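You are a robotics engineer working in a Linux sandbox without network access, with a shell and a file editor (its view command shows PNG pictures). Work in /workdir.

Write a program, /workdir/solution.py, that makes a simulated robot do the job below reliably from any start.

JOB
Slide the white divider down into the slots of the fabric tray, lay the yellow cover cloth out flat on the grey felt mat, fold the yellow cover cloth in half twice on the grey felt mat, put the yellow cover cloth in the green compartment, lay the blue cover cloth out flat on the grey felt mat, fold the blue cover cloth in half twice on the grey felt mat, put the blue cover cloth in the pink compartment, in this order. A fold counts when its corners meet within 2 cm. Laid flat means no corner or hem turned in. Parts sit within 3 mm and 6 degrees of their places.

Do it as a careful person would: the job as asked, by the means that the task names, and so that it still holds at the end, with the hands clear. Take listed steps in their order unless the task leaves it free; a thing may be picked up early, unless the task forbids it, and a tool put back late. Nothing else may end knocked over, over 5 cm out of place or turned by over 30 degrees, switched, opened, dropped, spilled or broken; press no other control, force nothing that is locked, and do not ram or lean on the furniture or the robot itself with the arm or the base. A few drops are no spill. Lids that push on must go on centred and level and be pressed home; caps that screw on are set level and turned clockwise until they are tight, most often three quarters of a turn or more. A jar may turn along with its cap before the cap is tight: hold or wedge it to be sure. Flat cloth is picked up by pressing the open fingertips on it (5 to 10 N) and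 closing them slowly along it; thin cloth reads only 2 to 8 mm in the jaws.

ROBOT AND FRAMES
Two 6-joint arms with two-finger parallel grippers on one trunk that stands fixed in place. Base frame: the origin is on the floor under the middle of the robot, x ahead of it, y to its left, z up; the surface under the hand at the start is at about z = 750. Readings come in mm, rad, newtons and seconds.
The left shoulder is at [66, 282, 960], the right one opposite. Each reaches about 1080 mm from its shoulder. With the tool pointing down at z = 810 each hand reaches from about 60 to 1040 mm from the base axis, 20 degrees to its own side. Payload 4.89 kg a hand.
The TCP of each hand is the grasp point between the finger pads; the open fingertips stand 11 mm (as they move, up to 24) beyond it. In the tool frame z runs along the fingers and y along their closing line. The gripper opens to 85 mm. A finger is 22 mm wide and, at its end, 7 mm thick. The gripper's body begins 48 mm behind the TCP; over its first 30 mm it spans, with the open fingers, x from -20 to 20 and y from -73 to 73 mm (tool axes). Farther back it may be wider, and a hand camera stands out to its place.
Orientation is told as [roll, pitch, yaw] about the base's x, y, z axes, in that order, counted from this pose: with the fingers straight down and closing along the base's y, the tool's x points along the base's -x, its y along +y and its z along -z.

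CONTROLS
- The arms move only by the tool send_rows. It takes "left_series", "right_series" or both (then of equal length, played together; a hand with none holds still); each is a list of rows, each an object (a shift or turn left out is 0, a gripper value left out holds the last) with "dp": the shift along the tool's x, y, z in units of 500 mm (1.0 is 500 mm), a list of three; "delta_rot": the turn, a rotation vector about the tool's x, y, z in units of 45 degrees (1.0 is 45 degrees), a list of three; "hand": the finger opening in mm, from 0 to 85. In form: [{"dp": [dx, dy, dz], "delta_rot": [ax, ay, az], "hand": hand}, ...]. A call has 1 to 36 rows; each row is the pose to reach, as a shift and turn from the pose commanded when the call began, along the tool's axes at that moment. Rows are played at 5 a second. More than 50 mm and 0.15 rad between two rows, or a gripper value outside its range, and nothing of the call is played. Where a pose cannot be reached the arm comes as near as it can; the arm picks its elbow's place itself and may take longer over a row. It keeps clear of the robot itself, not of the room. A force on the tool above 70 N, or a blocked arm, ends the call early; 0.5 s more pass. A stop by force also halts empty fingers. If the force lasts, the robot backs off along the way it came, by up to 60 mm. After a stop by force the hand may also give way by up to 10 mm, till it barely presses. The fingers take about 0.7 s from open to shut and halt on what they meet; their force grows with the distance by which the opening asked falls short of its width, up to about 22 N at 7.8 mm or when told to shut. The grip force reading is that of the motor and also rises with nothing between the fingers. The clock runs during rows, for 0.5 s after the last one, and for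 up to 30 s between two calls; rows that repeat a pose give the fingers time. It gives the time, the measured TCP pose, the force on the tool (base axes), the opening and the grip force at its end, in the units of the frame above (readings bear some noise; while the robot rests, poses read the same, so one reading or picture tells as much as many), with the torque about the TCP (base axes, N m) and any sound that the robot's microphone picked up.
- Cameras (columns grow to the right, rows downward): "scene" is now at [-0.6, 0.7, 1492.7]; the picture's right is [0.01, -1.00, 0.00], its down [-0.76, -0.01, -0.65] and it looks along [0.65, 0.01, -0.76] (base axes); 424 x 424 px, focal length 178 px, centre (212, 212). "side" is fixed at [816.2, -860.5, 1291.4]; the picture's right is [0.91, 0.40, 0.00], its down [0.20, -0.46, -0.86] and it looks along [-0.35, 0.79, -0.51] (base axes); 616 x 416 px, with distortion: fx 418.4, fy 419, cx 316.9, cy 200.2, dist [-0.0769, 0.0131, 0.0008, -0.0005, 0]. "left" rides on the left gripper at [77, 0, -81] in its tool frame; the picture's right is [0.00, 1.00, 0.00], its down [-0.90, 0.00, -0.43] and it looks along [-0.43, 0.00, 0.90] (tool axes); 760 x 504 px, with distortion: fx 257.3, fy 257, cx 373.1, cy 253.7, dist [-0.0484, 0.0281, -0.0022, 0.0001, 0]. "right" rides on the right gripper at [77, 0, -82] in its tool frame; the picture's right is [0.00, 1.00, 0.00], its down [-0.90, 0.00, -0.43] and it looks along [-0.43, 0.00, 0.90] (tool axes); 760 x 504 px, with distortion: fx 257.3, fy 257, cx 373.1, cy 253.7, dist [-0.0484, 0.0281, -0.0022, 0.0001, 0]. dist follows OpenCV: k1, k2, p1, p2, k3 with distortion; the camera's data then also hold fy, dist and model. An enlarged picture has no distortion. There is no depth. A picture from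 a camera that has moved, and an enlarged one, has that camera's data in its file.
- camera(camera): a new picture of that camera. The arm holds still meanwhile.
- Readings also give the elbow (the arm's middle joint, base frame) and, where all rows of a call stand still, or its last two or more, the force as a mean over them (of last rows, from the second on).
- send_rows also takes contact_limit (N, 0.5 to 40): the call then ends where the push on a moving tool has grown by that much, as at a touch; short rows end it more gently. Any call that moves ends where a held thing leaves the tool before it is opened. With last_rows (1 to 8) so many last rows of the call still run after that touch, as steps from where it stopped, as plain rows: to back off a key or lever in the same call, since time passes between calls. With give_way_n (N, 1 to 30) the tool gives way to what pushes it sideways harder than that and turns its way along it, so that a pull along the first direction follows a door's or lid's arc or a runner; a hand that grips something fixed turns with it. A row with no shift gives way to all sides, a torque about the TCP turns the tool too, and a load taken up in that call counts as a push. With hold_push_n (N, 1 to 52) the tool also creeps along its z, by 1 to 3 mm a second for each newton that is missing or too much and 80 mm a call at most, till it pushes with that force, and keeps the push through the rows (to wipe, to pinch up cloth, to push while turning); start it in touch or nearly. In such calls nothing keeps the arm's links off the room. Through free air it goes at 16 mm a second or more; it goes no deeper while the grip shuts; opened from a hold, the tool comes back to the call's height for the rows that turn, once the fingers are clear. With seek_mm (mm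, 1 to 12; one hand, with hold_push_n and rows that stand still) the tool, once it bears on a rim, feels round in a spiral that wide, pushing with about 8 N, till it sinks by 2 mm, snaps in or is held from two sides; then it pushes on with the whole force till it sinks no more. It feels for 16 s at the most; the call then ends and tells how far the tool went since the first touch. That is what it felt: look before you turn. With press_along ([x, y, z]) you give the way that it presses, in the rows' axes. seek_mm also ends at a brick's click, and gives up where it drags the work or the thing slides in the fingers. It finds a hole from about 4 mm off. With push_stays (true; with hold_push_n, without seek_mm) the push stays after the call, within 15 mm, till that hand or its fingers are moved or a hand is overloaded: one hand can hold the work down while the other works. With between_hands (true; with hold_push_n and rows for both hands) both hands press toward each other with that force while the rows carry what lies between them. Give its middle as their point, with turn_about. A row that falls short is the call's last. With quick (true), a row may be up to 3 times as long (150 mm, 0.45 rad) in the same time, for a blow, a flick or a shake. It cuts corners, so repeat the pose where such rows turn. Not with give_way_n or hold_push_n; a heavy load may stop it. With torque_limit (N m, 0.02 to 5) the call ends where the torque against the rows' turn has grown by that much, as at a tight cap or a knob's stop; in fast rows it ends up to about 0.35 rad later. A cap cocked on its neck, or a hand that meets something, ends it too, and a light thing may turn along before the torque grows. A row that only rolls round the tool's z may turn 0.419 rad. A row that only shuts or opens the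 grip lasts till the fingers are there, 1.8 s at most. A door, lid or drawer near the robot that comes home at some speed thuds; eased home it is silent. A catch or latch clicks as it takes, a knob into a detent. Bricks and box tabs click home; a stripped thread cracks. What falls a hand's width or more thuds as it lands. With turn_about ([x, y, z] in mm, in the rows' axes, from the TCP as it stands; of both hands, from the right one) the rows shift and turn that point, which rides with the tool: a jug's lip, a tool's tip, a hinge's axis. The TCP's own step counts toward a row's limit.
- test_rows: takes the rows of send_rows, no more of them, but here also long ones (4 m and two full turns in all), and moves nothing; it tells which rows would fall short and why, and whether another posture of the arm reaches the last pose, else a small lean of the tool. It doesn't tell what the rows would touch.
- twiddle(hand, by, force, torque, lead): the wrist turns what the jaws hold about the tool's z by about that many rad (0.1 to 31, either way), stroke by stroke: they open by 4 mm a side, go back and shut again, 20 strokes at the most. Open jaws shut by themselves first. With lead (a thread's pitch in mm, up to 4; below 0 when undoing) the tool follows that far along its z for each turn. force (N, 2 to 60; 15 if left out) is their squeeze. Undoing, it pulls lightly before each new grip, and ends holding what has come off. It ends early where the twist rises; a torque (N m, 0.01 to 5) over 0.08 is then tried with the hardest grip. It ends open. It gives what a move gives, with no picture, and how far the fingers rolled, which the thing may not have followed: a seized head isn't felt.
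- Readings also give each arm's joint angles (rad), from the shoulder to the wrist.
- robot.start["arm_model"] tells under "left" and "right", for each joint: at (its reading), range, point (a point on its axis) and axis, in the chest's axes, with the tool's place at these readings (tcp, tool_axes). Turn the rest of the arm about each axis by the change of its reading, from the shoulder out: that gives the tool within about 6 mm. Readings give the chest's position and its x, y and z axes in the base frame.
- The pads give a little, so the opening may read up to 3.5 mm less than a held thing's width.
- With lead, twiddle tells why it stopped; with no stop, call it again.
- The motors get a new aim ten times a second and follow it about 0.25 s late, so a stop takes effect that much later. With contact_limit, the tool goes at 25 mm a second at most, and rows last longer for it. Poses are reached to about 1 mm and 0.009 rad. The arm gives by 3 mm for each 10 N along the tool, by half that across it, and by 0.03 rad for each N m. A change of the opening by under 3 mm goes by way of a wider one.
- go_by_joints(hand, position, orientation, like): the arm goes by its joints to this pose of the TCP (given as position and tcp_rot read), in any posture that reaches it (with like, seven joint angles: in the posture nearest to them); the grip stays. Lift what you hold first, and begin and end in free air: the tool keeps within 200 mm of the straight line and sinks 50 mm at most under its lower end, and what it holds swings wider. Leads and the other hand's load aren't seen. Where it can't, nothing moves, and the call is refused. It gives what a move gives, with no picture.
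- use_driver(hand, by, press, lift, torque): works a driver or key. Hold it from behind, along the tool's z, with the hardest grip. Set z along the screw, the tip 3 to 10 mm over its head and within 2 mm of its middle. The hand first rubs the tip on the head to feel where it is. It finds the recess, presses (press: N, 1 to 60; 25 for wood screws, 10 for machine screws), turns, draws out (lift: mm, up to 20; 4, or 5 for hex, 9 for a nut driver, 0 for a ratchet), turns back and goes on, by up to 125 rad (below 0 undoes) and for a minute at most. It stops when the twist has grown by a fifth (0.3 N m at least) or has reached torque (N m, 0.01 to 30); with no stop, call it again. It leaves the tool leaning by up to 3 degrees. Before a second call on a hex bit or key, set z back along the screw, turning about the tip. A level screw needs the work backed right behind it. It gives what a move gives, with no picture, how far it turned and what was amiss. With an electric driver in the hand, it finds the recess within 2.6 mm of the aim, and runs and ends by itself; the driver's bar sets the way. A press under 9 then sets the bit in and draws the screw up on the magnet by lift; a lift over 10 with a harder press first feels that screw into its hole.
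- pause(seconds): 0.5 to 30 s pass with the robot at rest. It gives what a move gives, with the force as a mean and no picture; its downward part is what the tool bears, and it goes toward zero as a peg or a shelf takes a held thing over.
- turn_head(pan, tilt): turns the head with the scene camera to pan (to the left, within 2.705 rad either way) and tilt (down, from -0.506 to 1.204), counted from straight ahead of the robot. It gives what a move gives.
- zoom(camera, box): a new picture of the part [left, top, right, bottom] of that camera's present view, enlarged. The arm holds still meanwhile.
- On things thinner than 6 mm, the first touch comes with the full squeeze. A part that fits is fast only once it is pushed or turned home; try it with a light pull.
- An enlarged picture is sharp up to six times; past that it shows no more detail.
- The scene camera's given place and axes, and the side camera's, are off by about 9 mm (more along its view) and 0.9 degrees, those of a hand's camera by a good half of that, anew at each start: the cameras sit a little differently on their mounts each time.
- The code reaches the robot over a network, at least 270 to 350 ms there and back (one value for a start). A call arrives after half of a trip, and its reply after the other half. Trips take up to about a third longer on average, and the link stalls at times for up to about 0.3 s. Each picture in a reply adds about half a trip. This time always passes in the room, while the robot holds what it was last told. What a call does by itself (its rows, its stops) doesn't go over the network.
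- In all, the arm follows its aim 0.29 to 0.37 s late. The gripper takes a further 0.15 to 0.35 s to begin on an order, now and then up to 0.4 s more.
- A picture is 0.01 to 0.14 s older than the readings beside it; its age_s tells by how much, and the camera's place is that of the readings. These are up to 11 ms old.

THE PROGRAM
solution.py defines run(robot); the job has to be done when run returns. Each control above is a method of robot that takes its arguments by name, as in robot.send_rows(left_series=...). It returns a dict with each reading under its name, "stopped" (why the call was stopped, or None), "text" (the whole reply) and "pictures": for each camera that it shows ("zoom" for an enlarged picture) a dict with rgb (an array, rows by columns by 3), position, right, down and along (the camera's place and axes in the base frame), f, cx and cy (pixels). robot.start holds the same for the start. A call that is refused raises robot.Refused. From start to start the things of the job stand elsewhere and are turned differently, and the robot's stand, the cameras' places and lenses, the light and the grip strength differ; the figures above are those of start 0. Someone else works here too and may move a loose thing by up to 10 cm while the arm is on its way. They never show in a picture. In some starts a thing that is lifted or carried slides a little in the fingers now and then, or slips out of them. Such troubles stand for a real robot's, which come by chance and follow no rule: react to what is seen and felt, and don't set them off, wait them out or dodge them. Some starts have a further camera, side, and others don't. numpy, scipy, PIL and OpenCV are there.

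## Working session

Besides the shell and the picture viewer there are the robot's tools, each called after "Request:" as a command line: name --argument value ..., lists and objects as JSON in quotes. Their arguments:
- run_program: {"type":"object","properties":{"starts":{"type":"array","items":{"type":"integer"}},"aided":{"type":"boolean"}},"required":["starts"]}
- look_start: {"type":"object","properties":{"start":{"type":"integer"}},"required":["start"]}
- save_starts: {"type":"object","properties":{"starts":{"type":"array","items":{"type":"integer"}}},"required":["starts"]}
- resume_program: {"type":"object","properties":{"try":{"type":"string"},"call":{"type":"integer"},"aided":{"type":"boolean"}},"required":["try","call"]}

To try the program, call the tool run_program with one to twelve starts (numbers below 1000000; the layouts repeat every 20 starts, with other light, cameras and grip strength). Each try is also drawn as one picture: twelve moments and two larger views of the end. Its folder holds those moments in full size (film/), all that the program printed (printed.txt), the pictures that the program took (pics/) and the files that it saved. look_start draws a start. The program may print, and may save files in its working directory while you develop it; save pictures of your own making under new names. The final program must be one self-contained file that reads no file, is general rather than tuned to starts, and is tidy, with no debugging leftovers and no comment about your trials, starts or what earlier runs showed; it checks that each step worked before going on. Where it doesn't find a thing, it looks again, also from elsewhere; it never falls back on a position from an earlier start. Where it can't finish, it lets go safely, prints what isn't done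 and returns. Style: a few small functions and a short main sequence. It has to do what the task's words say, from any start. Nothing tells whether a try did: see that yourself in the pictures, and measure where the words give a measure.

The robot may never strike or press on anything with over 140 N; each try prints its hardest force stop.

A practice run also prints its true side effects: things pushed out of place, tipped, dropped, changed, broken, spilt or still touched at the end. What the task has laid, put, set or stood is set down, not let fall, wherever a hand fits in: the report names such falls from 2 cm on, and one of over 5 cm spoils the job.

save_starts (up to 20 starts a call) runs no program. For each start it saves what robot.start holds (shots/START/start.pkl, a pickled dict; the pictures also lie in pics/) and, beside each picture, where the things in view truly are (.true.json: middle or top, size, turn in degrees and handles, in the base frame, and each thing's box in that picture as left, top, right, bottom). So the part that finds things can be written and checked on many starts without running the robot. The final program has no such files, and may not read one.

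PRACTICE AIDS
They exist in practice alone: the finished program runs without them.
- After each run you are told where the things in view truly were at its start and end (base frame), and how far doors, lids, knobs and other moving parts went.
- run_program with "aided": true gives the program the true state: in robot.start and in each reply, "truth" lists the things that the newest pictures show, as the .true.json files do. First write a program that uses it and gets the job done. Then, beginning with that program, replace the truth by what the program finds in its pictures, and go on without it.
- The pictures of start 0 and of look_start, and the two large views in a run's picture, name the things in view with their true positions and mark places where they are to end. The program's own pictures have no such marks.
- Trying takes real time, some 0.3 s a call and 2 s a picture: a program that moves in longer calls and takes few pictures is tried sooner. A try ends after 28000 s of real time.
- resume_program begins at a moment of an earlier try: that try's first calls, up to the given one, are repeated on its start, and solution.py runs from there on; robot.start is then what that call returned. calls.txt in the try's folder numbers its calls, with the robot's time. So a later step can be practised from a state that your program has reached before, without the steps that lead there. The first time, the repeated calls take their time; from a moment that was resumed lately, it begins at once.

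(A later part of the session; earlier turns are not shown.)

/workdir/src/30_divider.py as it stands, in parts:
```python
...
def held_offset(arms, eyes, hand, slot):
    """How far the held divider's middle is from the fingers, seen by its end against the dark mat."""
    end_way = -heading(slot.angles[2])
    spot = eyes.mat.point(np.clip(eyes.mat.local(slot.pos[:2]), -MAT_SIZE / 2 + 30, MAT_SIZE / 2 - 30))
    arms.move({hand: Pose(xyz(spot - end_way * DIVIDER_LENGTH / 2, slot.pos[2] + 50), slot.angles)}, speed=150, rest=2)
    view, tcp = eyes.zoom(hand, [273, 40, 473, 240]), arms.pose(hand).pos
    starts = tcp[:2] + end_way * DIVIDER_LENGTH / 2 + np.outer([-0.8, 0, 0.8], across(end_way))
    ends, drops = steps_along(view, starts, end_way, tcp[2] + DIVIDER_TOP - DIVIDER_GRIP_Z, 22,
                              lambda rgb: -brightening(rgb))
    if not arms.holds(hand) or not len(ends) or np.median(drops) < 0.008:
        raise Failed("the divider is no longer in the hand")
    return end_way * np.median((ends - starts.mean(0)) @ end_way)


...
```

```bash
cd /workdir; cat src/40_cloth.py src/50_fold.py src/60_main.py
```

```text
# ---------------------------------------------------------------- seeing a cloth

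CLOTH_COLOURS = {"yellow": Colour(48, 12, 0.42, 1.01), "blue": Colour(217, 25, 0.26, 1.01)}
CLOTH_SIDE = 277.0
Corner = namedtuple("Corner", "tip inward angle bend index")


def cloth_in(view, colour, region, step=1.0):
    """The outline of the largest patch of that colour and of a cloth's size, a point each millimetre."""
    plan = Plan(view, region, step)
    found = [ring for ring in plan.outlines(plan.mask(CLOTH_COLOURS[colour]), closing=9, opening=3)
             if 5000 < area(ring) and Box.around(ring, 0).size[0] < 1.6 * CLOTH_SIDE]
    if not found:
        return None
    ring = gaussian_filter1d(found[0], 1.0, axis=0, mode="wrap")
    ring = np.vstack([ring, ring[:1]])
    run = np.r_[0, np.cumsum(distance(ring[1:], ring[:-1]))]
    return np.transpose([np.interp(np.arange(0, run[-1]), run, ring[:, k]) for k in (0, 1)])


def find_cloth(eyes, colour, near=None, z=None):
    """The cloth's whole outline, seen from straight above."""
    z = z or eyes.mat.z + 2
    for _ in range(4):
        if near is None:
            near = eyes.search(lambda view: cloth_in(view, colour, TABLE.sized(560, 1080), 3.0),
                               f"{colour} cloth", eyes.mat.centre + [0, 100]).mean(0)
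        view = eyes.look(near)
        outline = cloth_in(view, colour, square(near, 640, z))
        if outline is not None and view.shows(outline, z):
            return outline
        near = None if outline is None else Box.around(outline, z).centre
    raise Failed(f"the {colour} cloth could not be seen whole")


def side_from(outline, index, way):
    """Direction of the outline as it leaves a point, and how far it strays from a line."""
    points = outline[(index + way * np.arange(5, 36)) % len(outline)]
    centred = points - points.mean(0)
    direction = np.linalg.svd(centred)[2][0]
    direction *= np.sign(direction @ (points[-1] - points[0]))
    return direction, np.std(centred @ across(direction))


def corners_of(outline):
    """The outline's outward corners."""
    ahead, behind = np.roll(outline, -14, 0) - outline, np.roll(outline, 14, 0) - outline
    angles = (bearing(behind.T) - bearing(ahead.T)) % 360
    corners = []
    for index in np.flatnonzero((angles < 145) & (angles == minimum_filter1d(angles, 25, mode="wrap"))):
        (first, bend_a), (second, bend_b) = (side_from(outline, index, way) for way in (1, -1))
        angle = (bearing(second) - bearing(first)) % 360
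        if angle < 150:
            inward = heading(bearing(first) + angle / 2)
            corners.append(Corner(outline[index] - inward, inward, angle, max(bend_a, bend_b), index))
    return corners


def trueness(corner):
    """Near 1 for what looks like one of the cloth's own corners lying free."""
    width = 22 if corner.angle > 88 else 60
    return np.exp(-((corner.angle - 88) / width) ** 2 - (corner.bend / 3.0) ** 2)


def shortfalls(outline, box):
    """How far the outline stays from each corner of the rectangle."""
    return distance(box.corners[:, None], outline).min(1)


def lies_flat(outline, mat):
    """Whether the outline is the cloth's full square, wholly on the mat."""
    box = fit_box(outline, mat.z)
    return (box.size.min() > CLOTH_SIDE - 8 and box.size.max() < CLOTH_SIDE + 10
            and area(outline) > 0.96 * CLOTH_SIDE ** 2 and shortfalls(outline, box).max() < 10
            and box.outside(outline).min() > -11 and mat.outside(outline).max() < 0)


# ---------------------------------------------------------------- pinching

CORNER_PINCH = (16.0, 60.0)
TOP_LAYER_PINCH = (42.0, 36.0)
THICK_GRIP = 3.6
HAND_PARTS = np.array([[0, 0, 52], [0, 45, 28], [0, -45, 28], [88, 0, 32], [-45, 0, 25]], float)


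def level_of(xy, mat):
    return mat.z + 2 if mat.outside(xy) < 0 else TABLE.z + 1


def footprint(pose):
    """The corners of the patch that the open fingertips cover."""
    return Box(pose.pos[:2], np.array([22, pose.grip + 14]), pose.angles[2], 0).corners


def hands_clear(poses):
    """Whether two upright hands in these poses, with their cameras, keep apart."""
    left, right = (pose.pos[:2] + HAND_PARTS[:, :2] @ tool_axes(pose.angles)[:2, :2].T for pose in poses.values())
    return (distance(left[:, None], right) - HAND_PARTS[:, 2:] - HAND_PARTS[:, 2]).min() > 10


def corner_pose(corner, mat, near_yaw=0.0, pinch_size=CORNER_PINCH):
    """Open fingers to both sides of the corner, set deeper if the mat's edge would lie between them."""
    depth, opening = pinch_size
    angles = aim(wrap(bearing(corner.inward), 180, near_yaw))
    poses = [tips_at(xy, level_of(xy, mat) + 2, angles, width)
             for deeper, width in ((0, opening), (6, 0.75 * opening), (14, 0.7 * opening), (22, 0.7 * opening))
             for xy in [corner.tip + (depth + deeper) * corner.inward]]
    return next((pose for pose in poses if abs(np.sign(mat.outside(footprint(pose))).sum()) == 4), poses[0])


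def pinch(arms, poses, slide=0 * UP, lift=45.0):
    """Presses the fingertips on the cloth, shuts them and lifts a little; tells if every hand holds."""
    if arms.move(raised(poses, 80)) or arms.move_exactly(raised(poses, 25)) or arms.move(poses, speed=100):
        return False
    rows = {hand: [pose] * 3 + [pose.shifted(share * slide) for share in (0.3, 0.65, 1, 1) if any(slide)]
            + [pose.shifted(slide)._replace(grip=grip) for grip in (*np.arange(pose.grip - 10, 19, -10), 0, 0)]
            for hand, pose in poses.items()}
    arms.play(rows, hold_push_n=7.5)
    arms.move({hand: pose.shifted(slide + lift * UP)._replace(grip=0) for hand, pose in poses.items()},
              speed=100, rest=2)
    return all(arms.holds(hand) for hand in poses)


def put_back(arms, poses):
    """Undoes a pinch that did not take as it should."""
    holding = {hand: Pose(pose.pos + 12 * UP) for hand, pose in poses.items() if arms.holds(hand)}
    if holding:
        arms.move(holding, speed=100)
    arms.let_go(poses)


# ---------------------------------------------------------------- laying a cloth flat

RELEASE_HEIGHT = 25.0


def draw_out(arms, mat, hand, turn=0.0):
    """Lets the cloth hang from one hand and trails it across the mat; gives the place where it was let go."""
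    way = unit([1.0, -OUTWARD[hand]])
    now = arms.commanded[hand]
    angles = aim(np.clip(now.angles[2] + turn, -YAW_LIMIT, YAW_LIMIT))
    end = tips_at(mat.centre + 170 * way, mat.z + RELEASE_HEIGHT, angles)
    top = end.shifted(xyz(-385 * way, 365))
    arms.move({hand: Pose(xyz(now.pos + 0.2 * (top.pos - now.pos), max(now.pos[2], mat.z + 220)))},
              {hand: top, other(hand): parked(other(hand))}, rest=4)
    arms.move({hand: end}, speed=120, rest=1)
    arms.let_go([hand])
    return end.pos[:2]


def draw(arms, mat, tray, corners, pinch_size):
    """Draws the cloth out by the first corner within reach; gives the places of doubtful grips."""
    for corner in corners:
        for hand in (hand_for(corner.tip), other(hand_for(corner.tip))):
            turn = wrap(-45 * OUTWARD[hand] - bearing(-corner.inward))
            start = {hand: corner_pose(corner, mat, np.clip(-turn / 2, -45, 45), pinch_size)}
            if tray.outside(footprint(start[hand])).min() > 12 and arms.can_reach(raised(start, 100), start):
                arms.move({other(hand): parked(other(hand))})
                if not pinch(arms, start):
                    put_back(arms, start)
                    return [corner.tip]
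                doubtful = arms.opening(hand) > THICK_GRIP or pinch_size != CORNER_PINCH
                return [draw_out(arms, mat, hand, turn)][:doubtful]
    raise Failed("no corner of the cloth is within reach")


def abreast(mat, x, gap, height, angles):
    return {hand: tips_at((x, mat.centre[1] + OUTWARD[hand] * gap / 2), mat.z + height, angles[hand]) for hand in HANDS}


def swing(starts, ends, steps=4):
    """Stages on which the hands rise and circle each other at a steady distance."""
    (middle, line), (goal, _) = (((poses["left"].pos + poses["right"].pos) / 2, poses["left"].pos - poses["right"].pos)
                                 for poses in (starts, ends))
    turn, gap = wrap(90 - bearing(line)), np.linalg.norm(line[:2]) - 8
    return [{hand: Pose(xyz(middle[:2] + t * (goal - middle)[:2]
                            + OUTWARD[hand] * gap / 2 * heading(bearing(line) + t * turn),
                            middle[2] + np.sqrt(t) * (goal - middle)[2]), starts[hand].angles + aim(t * turn), 0)
             for hand in HANDS} for t in np.linspace(0, 1, steps + 1)[1:]]


def plan_spread(arms, mat, tray, pair, middle):
    """How both hands can take a pair of corners: their poses, the way up, the way to trail; or None."""
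    pair = sorted(pair, key=lambda corner: -corner.tip[1])
    for left, right in (pair, pair[::-1]):
        line = left.tip - right.tip
        turn, way = wrap(90 - bearing(line)), np.sign(across(line) @ (middle - left.tip))
        starts = {"left": corner_pose(left, mat, -turn / 2), "right": corner_pose(right, mat, -turn / 2)}
        tops = abreast(mat, mat.centre[0] - 180 * way, 0, 296, {hand: aim() for hand in HANDS})
        rise = swing(starts, tops, 2 if abs(turn) < 25 else 4)
        if (abs(turn) < 100 and hands_clear(starts)
                and min(tray.outside(footprint(pose)).min() for pose in starts.values()) > 12
                and arms.can_reach(raised(starts, 80), starts, *rise)):
            return starts, rise, way
    return None


def stretch(arms):
    """Parts the hands until the cloth between them is nearly taut; gives their distance."""
    start = dict(arms.commanded)
    steps = np.arange(2.5, max(340 - distance(start["left"].pos, start["right"].pos), 10) / 2, 2.5)
    arms.play({hand: [start[hand].shifted([0, OUTWARD[hand] * step, 0]) for step in steps] for hand in HANDS},
              contact_limit=1.5)
    return distance(arms.commanded["left"].pos, arms.commanded["right"].pos)


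def spread(arms, mat, starts, rise, way):
    """Lifts the cloth by two corners, pulls it taut and trails it onto the mat; gives doubtful places."""
    if not pinch(arms, starts):
        put_back(arms, starts)
        return [pose.pos[:2] for pose in starts.values()]
    thick = [hand for hand in HANDS if arms.opening(hand) > THICK_GRIP]
    arms.move(*rise, rest=3)
    gap = stretch(arms)
    holding = [hand for hand in HANDS if arms.holds(hand)]
    if len(holding) < 2:
        return [draw_out(arms, mat, hand) for hand in holding]
    ends = abreast(mat, mat.centre[0] + way * (CLOTH_SIDE / 2 - 10), gap - 8, RELEASE_HEIGHT,
                   {hand: pose.angles for hand, pose in rise[-1].items()})
    arms.move(ends, speed=110, rest=1)
    arms.let_go(HANDS)
    return [ends[hand].pos[:2] for hand in (thick if 235 < gap < 295 else HANDS)]


def pair_merit(outline, a, b):
    """How much two corners look like the ends of one of the cloth's edges."""
    span = distance(a.tip, b.tip)
    along = min((a.index - b.index) % len(outline), (b.index - a.index) % len(outline))
    if not 170 < span < 1.1 * CLOTH_SIDE:
        return -np.inf
    return (min(span / CLOTH_SIDE, 1) + 0.5 * np.exp(-((along - CLOTH_SIDE) / 30) ** 2)
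            + 0.2 * abs(a.tip[1] - b.tip[1]) / span)


def lay_flat(arms, eyes, tray, colour, near=None):
    """Works on the cloth until it is seen to lie flat on the mat; gives its outline."""
    mat, chance = eyes.mat, np.random.default_rng(0)
    doubts, areas = [], []
    for _ in range(30):
        outline = find_cloth(eyes, colour, near)
        if lies_flat(outline, mat):
            return outline
        areas.append(area(outline) / CLOTH_SIDE ** 2)
        corners = corners_of(outline)
        worth = {corner.index: trueness(corner) + 0.1 * chance.random()
                 - 0.7 * any(distance(corner.tip, place) < 50 for place in doubts) for corner in corners}
        pairs = sorted(((pair_merit(outline, a, b) + worth[a.index] + worth[b.index], (a, b))
                        for a, b in itertools.combinations(corners, 2)), key=lambda entry: -entry[0])
        stuck = len(areas) >= (4 if max(areas) < 0.8 else 7)
        on_mat = mat.outside(outline.mean(0)) < 0
        plans = (plan_spread(arms, mat, tray, pair, outline.mean(0)) for merit, pair in pairs if merit > 1.7)
        plan = next(filter(None, plans), None) if on_mat and not stuck else None
        if plan:
            doubts = spread(arms, mat, *plan)
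        else:
            pinch_size = TOP_LAYER_PINCH if stuck and chance.random() < 0.4 else CORNER_PINCH
            doubts = draw(arms, mat, tray, sorted(corners, key=lambda corner: -worth[corner.index]), pinch_size)
            areas = []
        near = mat.centre if on_mat or not doubts or mat.outside(doubts[0]) < 0 else outline.mean(0)
    raise Failed(f"the {colour} cloth could not be laid flat")


# ---------------------------------------------------------------- folding and stowing

HALF_SIDE = CLOTH_SIDE / 2
FOLD_OPENING = 40.0
STACK_PINCH = (24.0, 64.0)
TWO_LAYERS = 3.3
EDGE_SLIDE = 0.0
EDGE_LEAN = 6.0


def edge_point(outline, start, way):
    """Where the outline is met on the way out from a point within it."""
    ahead = outline[(outline - start) @ way > 0]
    near_line = ahead[np.abs((ahead - start) @ across(way)) < 25]
    return start + way * np.median((near_line - start) @ way)


def trail(arms, ends, way, hang, extra=55.0):
    """Lets cloth of that length hang, then draws it down onto the mat so that its layers pull straight."""
    def back(run, rise):
        return {hand: pose.shifted(xyz(-run * way, rise)) for hand, pose in ends.items()}
    arms.move({hand: Pose(xyz(arms.commanded[hand].pos, pose.pos[2] + hang)) for hand, pose in ends.items()}, speed=100)
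    arms.move(back(extra + 1.35 * hang, hang - 5), speed=120, rest=3)
    arms.move(back(extra, 6), ends, speed=90, rest=1)
    arms.let_go(ends)


def is_rectangle(outline, size, mat):
    """Whether the outline is a rectangle of about that size on the mat, with no layer far astray."""
    box = fit_box(outline, mat.z)
    excess = np.sort(Box.around(outline, mat.z).size) - np.sort(size)
    return (excess.min() > -12 and excess.max() < 14 and shortfalls(outline, box).max() < 13
            and mat.outside(outline).max() < 0)


def fold_once(arms, eyes, colour, outline):
    """Lifts the cloth by its middle line so that the halves hang together, and lays it down so."""
    mat = eyes.mat
    box = fit_box(outline, mat.z).facing(0)
    starts = {hand: tips_at(edge_point(outline, box.centre, OUTWARD[hand] * box.axes[1])
                            - 13 * OUTWARD[hand] * box.axes[1], mat.z + 4, aim(box.yaw + 90 * OUTWARD[hand]),
                            FOLD_OPENING) for hand in HANDS}
    if not pinch(arms, starts):
        put_back(arms, starts)
        return None
    gap = distance(starts["left"].pos, starts["right"].pos) - 4
    ends = abreast(mat, mat.centre[0] + 100, gap, 12, {hand: aim(90 * OUTWARD[hand]) for hand in HANDS})
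    trail(arms, ends, heading(0), HALF_SIDE)
    outline = find_cloth(eyes, colour, mat.centre)
    return outline if is_rectangle(outline, (CLOTH_SIDE, HALF_SIDE), mat) else None


def fold_again(arms, eyes, colour, outline):
    """Lifts the halved cloth by the middle of its open edge, both layers, and lays it down in quarters."""
    mat, hand = eyes.mat, "right"
    box = fit_box(outline, mat.z).facing(0)
    edge = edge_point(outline, box.centre, -box.axes[0])
    start = {hand: tips_at(edge - (2 + EDGE_SLIDE / 3) * box.axes[0], mat.z + 6, aim(box.yaw, -EDGE_LEAN), FOLD_OPENING)}
    if not pinch(arms, start, xyz(EDGE_SLIDE * box.axes[0], 0), lift=28) or arms.opening(hand) < TWO_LAYERS:
        put_back(arms, start)
        return None
    end = tips_at(mat.centre + [-30, -105], mat.z + 12, aim(0, -EDGE_LEAN))
    trail(arms, {hand: end}, heading(-90), 190)
    outline = find_cloth(eyes, colour, mat.centre)
    return outline if is_rectangle(outline, (HALF_SIDE, HALF_SIDE), mat) else None


def stow(arms, eyes, colour, outline, floor):
    """Takes the folded cloth by its four loose corners and lays it into the compartment along a diagonal."""
    mat, hand = eyes.mat, hand_for(floor.centre)
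    box = fit_box(outline, mat.z)
    tip = max(box.corners, key=lambda corner: (corner - box.centre) @ heading(155))
    inward = unit(box.centre - tip)
    start = {hand: tips_at(tip + STACK_PINCH[0] * inward, mat.z + 9, aim(wrap(bearing(inward), 180)), STACK_PINCH[1])}
    if not pinch(arms, start, lift=30):
        put_back(arms, start)
        return False
    way = heading(wrap(floor.yaw + 45, 90, bearing(-inward)))
    angles = aim(wrap(bearing(way), 180, start[hand].angles[2]))
    hang = np.sqrt(2) * HALF_SIDE - STACK_PINCH[0]

    def over(run, height):
        return tips_at(floor.centre + run * way, FLOOR_Z + height, angles)

    clear = start[hand].shifted(xyz(130 * inward, 250))._replace(grip=0)
    arms.move({hand: clear.shifted(-80 * UP)}, {hand: clear}, {hand: over(-100, 250)}, speed=120, rest=3)
    arms.move({hand: over(-100, hang + 8)}, speed=100, rest=1)
    arms.play({hand: [over(176 * t - 100, 14 + (hang - 6) * (1 - t) * (1 + 0.4 * t)) for t in (*eased(16), 1)]})
    arms.let_go([hand], 24)
    outline = find_cloth(eyes, colour, floor.centre, FLOOR_Z + 10)
    return floor.outside(outline).max() < 12 and area(outline) > 0.7 * HALF_SIDE ** 2


def put_away(arms, eyes, tray, colour, compartment):
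    """Flattens, folds and stows one cloth, beginning again wherever a step has not worked."""
    near = None
    for _ in range(6):
        outline = lay_flat(arms, eyes, tray.box, colour, near)
        near = eyes.mat.centre
        for fold in (fold_once, fold_again):
            outline = None if outline is None else fold(arms, eyes, colour, outline)
        if outline is not None and stow(arms, eyes, colour, outline, tray.floors[compartment]):
            return
    raise Failed(f"the {colour} cloth could not be folded and stowed")


# ---------------------------------------------------------------- the job

def run(robot):
    arms = Arms(robot)
    eyes = Eyes(arms)
    tray = find_tray(eyes)
    fit_divider(arms, eyes, tray.box)
    put_away(arms, eyes, tray, "yellow", "green")
    put_away(arms, eyes, tray, "blue", "pink")
    arms.move({hand: parked(hand) for hand in HANDS})
```

```bash
cd /workdir; cat dev/hooks.py dev/f1.py dev/build.sh dev/sheet.py dev/pick.py; ls runs/032_start0 runs/032_start0/pics; cat runs/032_start0/log.txt
```

```text
# ======================= development only =======================
import os, time, pickle, json, functools
_T0 = time.time()
_LOG = open("log.txt", "w", buffering=1)
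_S = dict(now=0, n=0, reply=None, view=None, pic=0, step="")


def log(*a):
    print(f"{_S['now']:5.0f} #{_S['n']}", *a, file=_LOG)


def start_no():
    return int(os.getcwd().rsplit("start", 1)[1].split("_")[0])


def run_no():
    return int(os.path.basename(os.getcwd()).split("_")[0])


def truth(name):
    for t in (_S["reply"] or {}).get("truth") or []:
        if t["name"].startswith(name):
            return t


class Logged:
    """Robot wrapper that logs every stop and refusal."""
    def __init__(self, robot):
        self._r = robot; self.start = robot.start; self.Refused = robot.Refused
    def __getattr__(self, name):
        f = getattr(self._r, name)
        def call(**kw):
            _S["n"] += 1
            r = f(**kw)
            _S["now"] = r.get("time", _S["now"])
            if name in ("zoom", "camera"):
                _S["reply"] = r
            if name != "test_rows":
                extra = [l for l in r["text"].split("\n") if not l.startswith(("time", "left_", "right_", "chest", "head", "left joints", "right joints"))]
                if r.get("stopped") or (extra and name not in ("camera", "zoom")):
                    txt = ' | '.join(extra)
                    if "as much as was asked" not in txt:
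                        log(f"!! {txt[:120]} w={r['left_grip_width']},{r['right_grip_width']}")
            return r
        return call


def guarded(fn):
    def run(robot):
        import traceback
        try:
            fn(Logged(robot))
            log("END")
        except Exception:
            log("EXC", traceback.format_exc())
    return run


def picture(view, region, tag, marks=(), tc=None, size=460):
    plan = Plan(view, region, region.size[0] / size)
    im = np.ascontiguousarray(np.clip(plan.rgb, 0, 255).astype(np.uint8)[:size, :size, ::-1])
    def px(p):
        q = (region.local(p) + region.size / 2) / plan.step
        return int(round(q[1])), int(round(q[0]))
    for c in marks:
        cv2.line(im, px(c.tip), px(c.tip + 16 * c.inward), (255, 255, 0), 1)
        cv2.putText(im, f"{trueness(c):.1f}", px(c.tip - 14 * c.inward + [3, -10]), 0, 0.45, (255, 255, 0), 1)
    for i, p in enumerate([] if tc is None else tc):
        cv2.circle(im, px(p[:2]), 4, (255, 0, 255), 1)
    _S["pic"] += 1
    cv2.putText(im, f"{start_no()}.{_S['pic']} {tag}", (4, 20), 0, 0.7, (0, 0, 255), 2)
    cv2.imwrite(f"v{_S['pic']:02d}.jpg", im, [cv2.IMWRITE_JPEG_QUALITY, 93])


def wrapped(name, after=None, before=None, owner=None):
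    fn = getattr(owner, name) if owner else globals()[name]
    @functools.wraps(fn)
    def w(*a, **k):
        if before: before(*a, **k)
        r = fn(*a, **k)
        if after: after(r, *a, **k)
        return r
    setattr(owner, name, w) if owner else globals().__setitem__(name, w)


def rnd(x, n=0):
    return np.round(x, n).astype(int if n == 0 else float).tolist()


def _seen(o, eyes, colour, near=None, z=None):
    t = truth(colour); tc = None if t is None else np.array(t["own_corners"])
    box = fit_box(o, 0); A = area(o) / CLOTH_SIDE ** 2; step = _S["step"]
    msg = f"SEEN v{_S['pic'] + 1} {colour} after {step} A={A:.2f}"
    if A > 0.8 or step in ("fold1", "fold2", "stow"):
        msg += f" box{rnd(box.size)} around{rnd(Box.around(o, 0).size)} short{rnd(shortfalls(o, box))} dent{box.outside(o).min():.0f}"
    if t:
        D = distance(tc[:, None], tc)
        msg += f" | open {t['lies_open']} top {t['top_z']:.0f}"
        if step == "fold1": msg += f" GAPS {rnd(np.sort(np.diag(np.roll(D, 1, 1)))[:2])}"
        elif step in ("fold2", "stow"): msg += f" SPREAD {D.max():.0f} flat{distance(tc[:, None, :2], tc[:, :2]).max():.0f} {rnd(tc - [*tc[:, :2].mean(0), 750])}"
        elif A > 0.8: msg += f" err{rnd(distance(box.corners[:, None], tc[:, :2]).min(1))} z{rnd(tc[:, 2] - 754)}"
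    log(msg)
    small = step in ("fold2", "stow") and A < 0.35
    region = square(o.mean(0), 240, 756) if small else square(eyes.mat.centre if eyes.mat.outside(o.mean(0)) < 0 else o.mean(0), 460, 756)
    picture(_S["view"], region, f"{step} {A:.2f}", [] if step in ("fold1", "fold2", "stow") else corners_of(o), tc)
    with open(f"v{_S['pic']:02d}.pkl", "wb") as f:
        pickle.dump(dict(o=o, tc=tc, step=step, colour=colour), f)


def _step(tag):
    return lambda *a, **k: _S.update(step=tag)


def _pinched(ok, arms, poses, *a, **k):
    log("PINCH", _S["step"], ok, *[f"{h[0]}{rnd(p.pos[:2])}y{p.angles[2]:.0f}o{p.grip:.0f} w{arms.opening(h)} g{arms.readings[h + '_grasp_force']:.0f}" for h, p in poses.items()])


wrapped("zoom", lambda v, *a, **k: _S.update(view=v), owner=Eyes)
wrapped("find_cloth", _seen)
wrapped("pinch", _pinched)
wrapped("stretch", lambda g, arms: log(f"STRETCH {g:.0f} w", arms.opening("left"), arms.opening("right")))
for _n, _t in (("draw", "draw"), ("spread", "spread"), ("fold_once", "fold1"), ("fold_again", "fold2"), ("stow", "stow")):
    wrapped(_n, before=_step(_t), after=(lambda r, *a, _t=_t, **k: log("RESULT", _t, r is not None and r is not False)) if _t[0] == "f" or _t == "stow" else None)
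wrapped("lay_flat", before=_step("start"), after=lambda *a, **k: log("FLAT"))
wrapped("find_tray", lambda t, eyes: log("TRAY", rnd(t.box.centre, 1), round(t.box.yaw, 2), [rnd(f.size, 1) for f in t.floors.values()], "mat", rnd(eyes.mat.centre, 1), round(eyes.mat.z, 1), "true", (truth("fabric") or {}).get("centre")))
wrapped("find_stand", lambda s, *a: log("STAND", rnd(s.centre, 1), round(s.yaw, 1), rnd(s.size, 1), "true", [(truth("white") or {}).get(k) for k in ("centre", "yaw")]))
wrapped("held_offset", lambda o, arms, *a: log("OFFSET", rnd(o, 1), "w", arms.opening("right")))
wrapped("slide_in", lambda r, arms, hand, slot: log("SLID", r, rnd(arms.pose(hand).pos - slot.pos, 1), arms.readings[hand + "_contact_force"]))
wrapped("divider_is_home", lambda r, *a: log("HOME", r))

@guarded
def run(robot):
    global EDGE_SLIDE
    k = start_no()
    EDGE_SLIDE = [0, 9][k // 2 % 2]
    arms = Arms(robot)
    eyes = Eyes(arms)
    tray = find_tray(eyes)
    fit_divider(arms, eyes, tray.box)
    colour, comp = [("yellow", "green"), ("blue", "pink")][k % 2]
    def limit(*a, **kw):
        if _S["now"] > 480: raise Failed("dev time limit")
    wrapped("spread", before=limit); wrapped("draw", before=limit)
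    put_away(arms, eyes, tray, colour, comp)
#!/bin/bash
cd /workdir; cat src/[1-8]*.py dev/hooks.py "$@" > solution.py; python3 -m py_compile solution.py
import sys, glob, cv2, numpy as np, re
# sheet.py RUN SIZE COLS [starts|all] [step-regex]
import pickle
run, size, cols = sys.argv[1], int(sys.argv[2]), int(sys.argv[3])
dirs = sorted(glob.glob(f"runs/{run}_start*"), key=lambda d: int(re.search(r"start(\d+)", d).group(1)))
if len(sys.argv) > 4 and sys.argv[4] != "all":
    dirs = [f"runs/{run}_start{k}" for k in sys.argv[4].split(",")]
files = []
for d in dirs:
    for f in sorted(glob.glob(d + "/v*.jpg")):
        if len(sys.argv) > 5:
            try: step = pickle.load(open(f[:-3] + "pkl", "rb"))["step"]
            except Exception: step = "snap"
            if not re.fullmatch(sys.argv[5], step): continue
        files.append(f)
ims = [cv2.resize(cv2.imread(f), (size, size), interpolation=cv2.INTER_AREA) for f in files]
ims += [np.zeros((size, size, 3), np.uint8)] * (-len(ims) % cols)
cv2.imwrite("dev/m.png", np.vstack([np.hstack(ims[i:i + cols]) for i in range(0, len(ims), cols)]))
import sys, glob, cv2, numpy as np
# pick.py SIZE COLS file...
size, cols = int(sys.argv[1]), int(sys.argv[2])
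ims=[cv2.imread(f) for f in sys.argv[3:]]
ims=[cv2.resize(i,(size,int(size*ims[0].shape[0]/ims[0].shape[1])),interpolation=cv2.INTER_AREA) for i in ims]
ims+=[np.zeros_like(ims[0])]*(-len(ims)%cols)
cv2.imwrite("dev/m.png",np.vstack([np.hstack(ims[i:i+cols]) for i in range(0,len(ims),cols)]))
runs/032_start0:
calls.txt
film
film.png
log.txt
pics
printed.txt
solution.py

runs/032_start0/pics:
000_left.json
000_left.png
000_right.json
000_right.png
000_scene.json
000_scene.png
000_side.json
000_side.png
002_left.json
002_left.png
005_left.json
005_left.png
007_left.json
007_left.png
010_left.json
010_left.png
012_left.json
012_left.png
015_right.json
015_right.png
017_right.json
017_right.png
020_right.json
020_right.png
023_right.json
023_right.png
025_right.json
025_right.png
028_right.json
028_right.png
030_zoom.json
030_zoom.png
033_right.json
033_right.png
035_zoom.json
035_zoom.png
044_zoom.json
044_zoom.png
   48 #24 TRAY [633.6, -315.0] -0.07 [[174.5, 171.4], [174.9, 171.4]] mat [625.6, -15.0] 752.7 true [633.0, -315.0, 770.0]
   55 #28 STAND [594.0, -469.6] 8.6 [88.6, 39.8] true [[593.0, -469.0, 779.0], 9.0]
   72 #34 EXC Traceback (most recent call last):
  File "solution.py", line 1012, in run
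    fn(Logged(robot))
    ~~^^^^^^^^^^^^^^^
  File "solution.py", line 1099, in run
    fit_divider(arms, eyes, tray.box)
    ~~~~~~~~~~~^^^^^^^^^^^^^^^^^^^^^^
  File "solution.py", line 574, in fit_divider
    if slide_in(arms, hand, slot.shifted(-xyz(held_offset(arms, eyes, hand, slot), 0))):
                                              ~~~~~~~~~~~^^^^^^^^^^^^^^^^^^^^^^^^
  File "solution.py", line 1040, in w
    r = fn(*a, **k)
  File "solution.py", line 540, in held_offset
    raise Failed("the divider is no longer in the hand")
<run_path>.Failed: the divider is no longer in the hand
```

```bash
cd /workdir; python3 dev/pick.py 500 2 runs/032_start0/pics/044_zoom.png runs/032_start3/pics/04*_zoom.png; ls runs/032_start3/pics | tail -4; cat runs/032_start0/pics/044_zoom.json; tail -8 runs/032_start0/calls.txt | cut -c1-300; grep -n "def held\|def measure\|offset" old/src_a/*.py | head
```

```text
035_zoom.json
035_zoom.png
047_zoom.json
047_zoom.png
{"position": [633.7, -185.8, 937.7], "right": [1.0, -0.001, 0.0008], "down": [-0.0011, -0.9042, 0.4271], "along": [0.0003, -0.4271, -0.9042], "f": 637.9, "cx": 380.2, "cy": 538.4, "age_s": 0.05}27 55.0 s send_rows
28 55.4 s zoom
29 59.8 s send_rows
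30 62.9 s send_rows
31 65.4 s send_rows
32 67.4 s send_rows
33 72.1 s send_rows
34 72.5 s zoom
old/src_a/20_vision.py:88:    offsets = np.arange(-reach, reach + 0.1, 0.25)
old/src_a/20_vision.py:89:    lines = starts[:, None] + offsets[:, None] * outward
old/src_a/20_vision.py:93:    peak *= np.abs(offsets - offsets[slope.argmax(1)][:, None]) < 3
old/src_a/20_vision.py:95:    found = starts + (peak @ offsets / np.maximum(peak.sum(1), 1e-9))[:, None] * outward
```

View /workdir/dev/m.png

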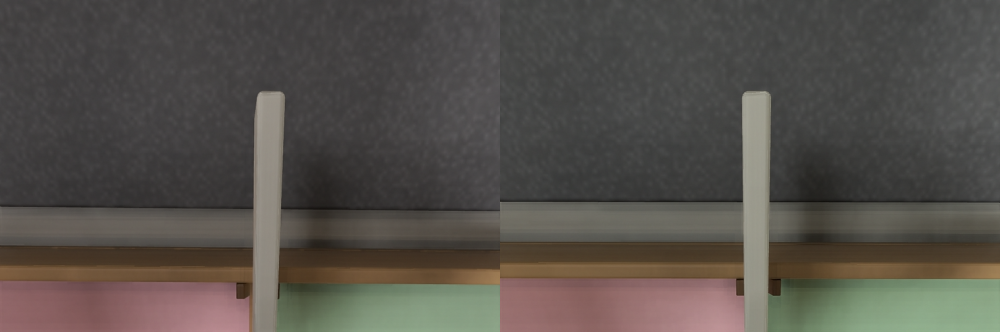

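```bash
cd /workdir; python3 - <<'E'
import re
p='src/30_divider.py'; s=open(p).read()
s=s.replace("[273, 40, 473, 240]","[223, 0, 523, 200]").replace("DIVIDER_GRIP_Z, 22,","DIVIDER_GRIP_Z, 16,")
open(p,'w').write(s)
E
dev/build.sh dev/f1.py
```

```text
(no output)
```

Request:
run_program --starts '[0,3]' --aided true

```text
start 0: the program ran to its end; ended at 506 s after 189 calls; force stops 0; side effects: none; picture: runs/033_start0/film.png
truly, at the start (base frame, mm): white divider middle [593.0, -469.0, 779.0], turned 9.0 degrees; yellow cover cloth middle [556.0, 307.0, 767.0], its own corners [[517.0, 301.0, 752.0], [540.0, 397.0, 751.0], [505.0, 247.0, 774.0], [600.0, 181.0, 751.0]], 27% lying open; grey felt mat top [625.0, -15.0, 754.0], turned -90.0 degrees; green compartment top [723.0, -315.0, 757.0], turned -90.0 degrees; blue cover cloth middle [750.0, 308.0, 766.0], its own corners [[645.0, 335.0, 751.0], [712.0, 268.0, 751.0], [785.0, 182.0, 751.0], [804.0, 389.0, 751.0]], 35% lying open; pink compartment top [544.0, -315.0, 757.0], turned -90.0 degrees; fabric tray middle [633.0, -315.0, 770.0], turned -90.0 degrees; slotted stand middle [593.0, -469.0, 760.0], turned -81.0 degrees; light switch rocker middle [1036.0, 200.0, 1143.0], turned to 7.0 degrees (shut -7.0, open 7.0)
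truly, at the end (base frame, mm): white divider middle [633.0, -314.0, 780.0], turned -90.0 degrees; yellow cover cloth middle [713.0, 41.0, 767.0], its own corners [[717.0, 186.0, 752.0], [623.0, 60.0, 770.0], [770.0, -132.0, 756.0], [734.0, 97.0, 762.0]], 41% lying open; grey felt mat top [625.0, -15.0, 754.0], turned -90.0 degrees; green compartment top [723.0, -315.0, 757.0], turned -90.0 degrees; blue cover cloth middle [750.0, 308.0, 766.0], its own corners [[645.0, 335.0, 751.0], [712.0, 268.0, 751.0], [785.0, 182.0, 751.0], [804.0, 389.0, 751.0]], 35% lying open; pink compartment top [544.0, -315.0, 757.0], turned -90.0 degrees; fabric tray middle [633.0, -315.0, 770.0], turned -90.0 degrees
truly, parts that move: light switch rocker turns from -7 (shut) to 7 (open) degrees: 7 at the start, 7 to 7 on the way, 7 at the end

start 3: the program ran to its end; ended at 519 s after 204 calls; force stops 0; side effects: none; picture: runs/033_start3/film.png
truly, at the start (base frame, mm): white divider middle [711.0, -483.0, 779.0], turned 28.0 degrees; yellow cover cloth middle [556.0, 307.0, 767.0], its own corners [[517.0, 301.0, 752.0], [540.0, 397.0, 751.0], [505.0, 247.0, 774.0], [600.0, 181.0, 751.0]], 27% lying open; grey felt mat top [625.0, -15.0, 754.0], turned -90.0 degrees; green compartment top [723.0, -315.0, 757.0], turned -90.0 degrees; blue cover cloth middle [750.0, 308.0, 766.0], its own corners [[645.0, 335.0, 751.0], [712.0, 268.0, 751.0], [785.0, 182.0, 751.0], [804.0, 389.0, 751.0]], 35% lying open; pink compartment top [544.0, -315.0, 757.0], turned -90.0 degrees; fabric tray middle [633.0, -315.0, 770.0], turned -90.0 degrees; slotted stand middle [711.0, -483.0, 760.0], turned -62.0 degrees; light switch rocker middle [1036.0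, 200.0, 1143.0], turned to 7.0 degrees (shut -7.0, open 7.0)
truly, at the end (base frame, mm): white divider middle [632.0, -316.0, 780.0], turned -90.0 degrees; yellow cover cloth middle [556.0, 307.0, 767.0], its own corners [[517.0, 301.0, 752.0], [540.0, 397.0, 751.0], [505.0, 247.0, 774.0], [600.0, 181.0, 751.0]], 27% lying open; grey felt mat top [625.0, -15.0, 754.0], turned -90.0 degrees; green compartment top [722.0, -315.0, 757.0], turned -90.0 degrees; blue cover cloth middle [605.0, -18.0, 759.0], its own corners [[719.0, 108.0, 755.0], [488.0, 119.0, 770.0], [492.0, -144.0, 755.0], [720.0, -162.0, 755.0]], 88% lying open; pink compartment top [543.0, -315.0, 757.0], turned -90.0 degrees; fabric tray middle [633.0, -315.0, 770.0], turned -90.0 degrees
truly, parts that move: light switch rocker turns from -7 (shut) to 7 (open) degrees: 7 at the start, 7 to 7 on the way, 7 at the end; door lever turns from 0 (shut) to 40 (open) degrees: -0 at the start, -0 to -0 on the way, -0 at the end
```

```bash
cd /workdir; cat runs/033_start0/log.txt | cut -c1-200 | grep -v "^  "; cat runs/033_start3/log.txt | cut -c1-200| grep -v "^  "; python3 dev/sheet.py 033 280 6
```

```text
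<run_path>.Failed: dev time limit

<run_path>.Failed: dev time limit
```

View /workdir/dev/m.png

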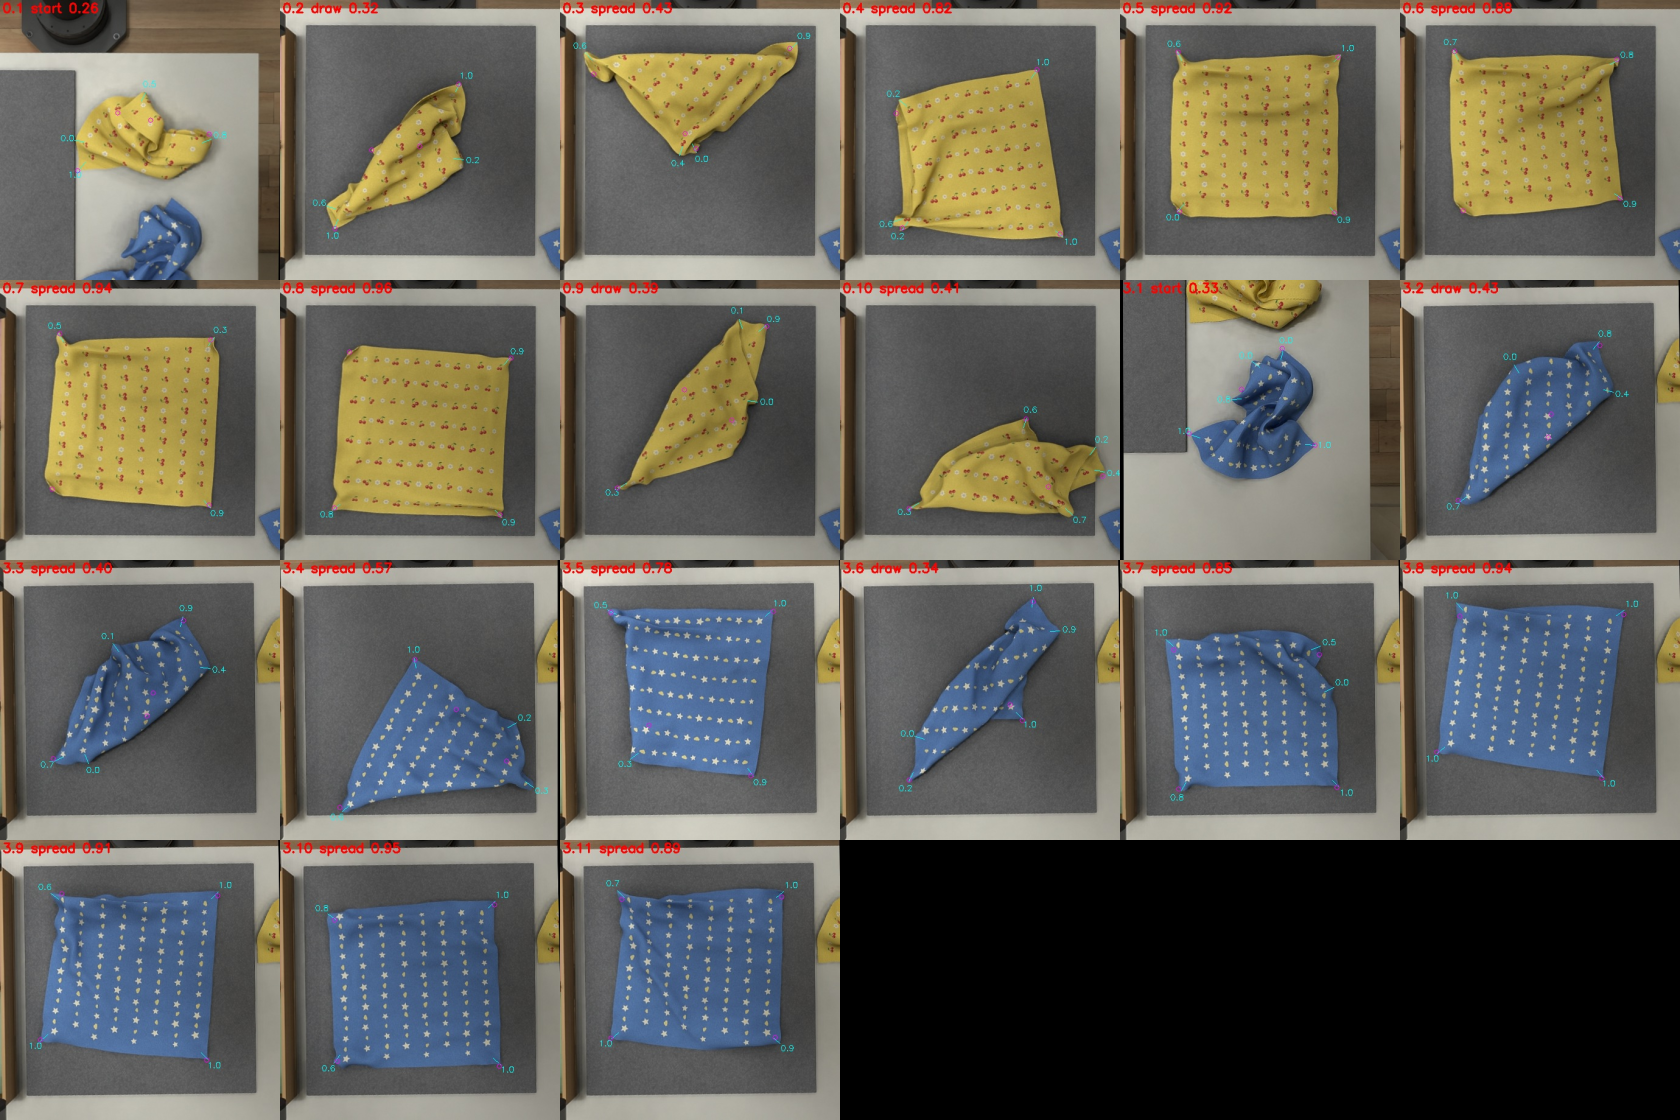

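```bash
cd /workdir; cat runs/033_start0/log.txt runs/033_start3/log.txt | grep "#" | cut -c1-210; python3 dev/pick.py 460 4 runs/033_start0/v0[5-8].jpg runs/033_start3/v0[89].jpg runs/033_start3/v1[01].jpg
```

```text
   48 #24 TRAY [633.4, -314.9] -0.23 [[175.3, 172.0], [175.2, 171.7]] mat [625.4, -15.0] 753.3 true [633.0, -315.0, 770.0]
   55 #28 STAND [593.6, -469.8] 8.3 [89.2, 39.9] true [[593.0, -469.0, 779.0], 9.0]
   72 #34 OFFSET [-0.0, -0.0] w 4.8
   80 #38 SLID True [-0.1, 0.2, 0.9] [-0.3, -0.3, 0.6]
   92 #44 HOME True
   99 #48 SEEN v1 yellow after start A=0.26 | open 0.27 top 800
  124 #58 PINCH draw True l[569, 208]y-41o42 w1.8 g21
  144 #64 SEEN v2 yellow after draw A=0.32 | open 0.33 top 801
  168 #73 PINCH spread True l[546, 43]y-31o60 w7.7 g19 r[739, -154]y73o60 w3.8 g7
  177 #75 STRETCH 339 w 8.4 3.8
  192 #80 SEEN v3 yellow after spread A=0.43 | open 0.43 top 796
  212 #87 PINCH spread True l[476, 132]y-46o60 w2.2 g4 r[636, -44]y-17o60 w3.6 g22
  218 #89 STRETCH 251 w 2.2 3.4
  233 #94 SEEN v4 yellow after spread A=0.82 box[271, 247] around[279, 275] short[1, 3, 20, 48] dent-39 | open 0.82 top 782 err[6, 2, 35, 52] z[15, 17, 1, 1]
  256 #103 PINCH spread True l[775, 108]y-128o60 w2.1 g21 r[523, 69]y-34o60 w2.6 g22
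  263 #105 STRETCH 257 w 2.1 2.6
  279 #110 SEEN v5 yellow after spread A=0.92 box[272, 262] around[276, 271] short[3, 9, 14, 5] dent-12 | open 0.92 top 776 err[1, 14, 15, 9] z[14, 14, 10, 4]
  302 #119 PINCH spread True l[497, 106]y-45o60 w2.0 g21 r[495, -144]y29o60 w2.8 g3
  309 #121 STRETCH 256 w 2.0 2.8
  324 #126 SEEN v6 yellow after spread A=0.88 box[268, 255] around[280, 272] short[13, 11, 10, 7] dent-12 | open 0.89 top 785 err[15, 16, 15, 19] z[13, 10, 11, 4]
  348 #135 PINCH spread True l[501, 100]y-62o60 w1.6 g22 r[492, -150]y29o60 w1.8 g22
  354 #137 STRETCH 254 w 1.6 1.8
  370 #142 SEEN v7 yellow after spread A=0.94 box[269, 270] around[280, 278] short[1, 11, 3, 14] dent-16 | open 0.93 top 779 err[5, 18, 5, 16] z[13, 19, 9, 4]
  394 #151 PINCH spread True l[503, 97]y-35o60 w3.2 g3 r[757, 90]y42o60 w2.0 g22
  402 #153 STRETCH 273 w 3.2 2.0
  417 #158 SEEN v8 yellow after spread A=0.96 box[275, 268] around[281, 273] short[4, 15, 1, 2] dent-11 | open 0.96 top 767 err[5, 15, 3, 7] z[13, 13, 4, 4]
  442 #166 PINCH draw True l[534, 122]y134o60 w2.6 g22
  466 #172 SEEN v9 yellow after draw A=0.39 | open 0.41 top 786
  484 #181 PINCH spread True l[593, 63]y84o60 w4.4 g13 r[728, -136]y-55o60 w2.6 g22
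  491 #183 STRETCH 247 w 4.4 2.6
  505 #188 SEEN v10 yellow after spread A=0.41 | open 0.41 top 800
  505 #189 EXC Traceback (most recent call last):
   45 #24 TRAY [632.3, -315.3] 0.79 [[174.9, 171.5], [175.1, 171.9]] mat [625.2, -14.9] 752.9 true [633.0, -315.0, 770.0]
   51 #28 STAND [710.1, -483.9] 28.8 [89.1, 39.9] true [[711.0, -483.0, 779.0], 28.0]
   72 #37 OFFSET [-0.0, 0.2] w 4.9
   79 #41 SLID True [0.6, -0.5, 0.7] [-0.4, -1.2, -0.1]
   90 #47 HOME True
   97 #51 SEEN v1 blue after start A=0.33 | open 0.35 top 803
  116 #59 PINCH draw True l[803, 373]y86o60 w2.8 g4
  138 #65 SEEN v2 blue after draw A=0.43 | open 0.42 top 794
  157 #72 !! stopped in row 3 (right hand): the held thing left the tool; the commanded pose is now the measured one w=3.6,0.3
  157 #72 PINCH spread False l[548, -49]y33o60 w3.6 g26 r[750, -135]y-53o60 w0.3 g0
  166 #77 SEEN v3 blue after spread A=0.40 | open 0.4 top 795
  187 #86 PINCH spread True l[571, 84]y80o60 w8.8 g25 r[718, -142]y-63o60 w2.3 g26
  195 #88 STRETCH 323 w 7.9 2.3
  208 #93 SEEN v4 blue after spread A=0.57 | open 0.57 top 791
  230 #102 PINCH spread True l[572, -21]y13o60 w2.3 g6 r[788, -121]y-47o42 w3.1 g26
  237 #104 STRETCH 247 w 2.3 3.1
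  250 #109 SEEN v5 blue after spread A=0.78 | open 0.78 top 782
  274 #117 PINCH draw True l[487, 92]y132o60 w2.6 g3
  297 #123 SEEN v6 blue after draw A=0.34 | open 0.36 top 792
  319 #132 PINCH spread True l[472, 70]y-8o60 w2.9 g3 r[645, 44]y45o60 w8.5 g25
  328 #134 STRETCH 248 w 2.9 2.5
  342 #139 SEEN v7 blue after spread A=0.85 box[269, 254] around[274, 267] short[7, 1, 35, 5] dent-29 | open 0.84 top 781 err[5, 7, 47, 24] z[9, 14, 1, 1]
  366 #148 PINCH spread True l[542, 69]y-69o60 w2.0 g6 r[536, -158]y47o60 w2.8 g4
  373 #150 STRETCH 247 w 2.0 2.8
  388 #155 SEEN v8 blue after spread A=0.94 box[274, 275] around[279, 278] short[1, 0, 23, 3] dent-25 | open 0.94 top 776 err[2, 5, 44, 4] z[5, 12, 1, 1]
  410 #164 PINCH spread True l[486, 110]y-53o60 w1.8 g3 r[477, -142]y40o60 w2.7 g4
  417 #166 STRETCH 258 w 1.8 2.7
  432 #171 SEEN v9 blue after spread A=0.91 box[266, 270] around[277, 277] short[0, 1, 12, 8] dent-16 | open 0.91 top 786 err[1, 4, 18, 12] z[4, 13, 1, 1]
  454 #180 PINCH spread True l[744, 85]y42o60 w1.1 g26 r[715, -166]y-50o60 w2.4 g26
  460 #182 STRETCH 260 w 1.1 2.4
  473 #187 SEEN v10 blue after spread A=0.95 box[274, 268] around[279, 273] short[10, 2, 1, 9] dent-9 | open 0.95 top 772 err[17, 6, 7, 22] z[3, 11, 1, 1]
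  497 #196 PINCH spread True l[507, 97]y-46o60 w2.0 g26 r[525, -153]y55o60 w2.4 g6
  503 #198 STRETCH 260 w 2.0 2.4
  518 #203 SEEN v11 blue after spread A=0.89 box[269, 259] around[280, 267] short[1, 5, 8, 8] dent-18 | open 0.88 top 781 err[10, 20, 14, 20] z[1, 16, 1, 1]
  518 #204 EXC Traceback (most recent call last):
```

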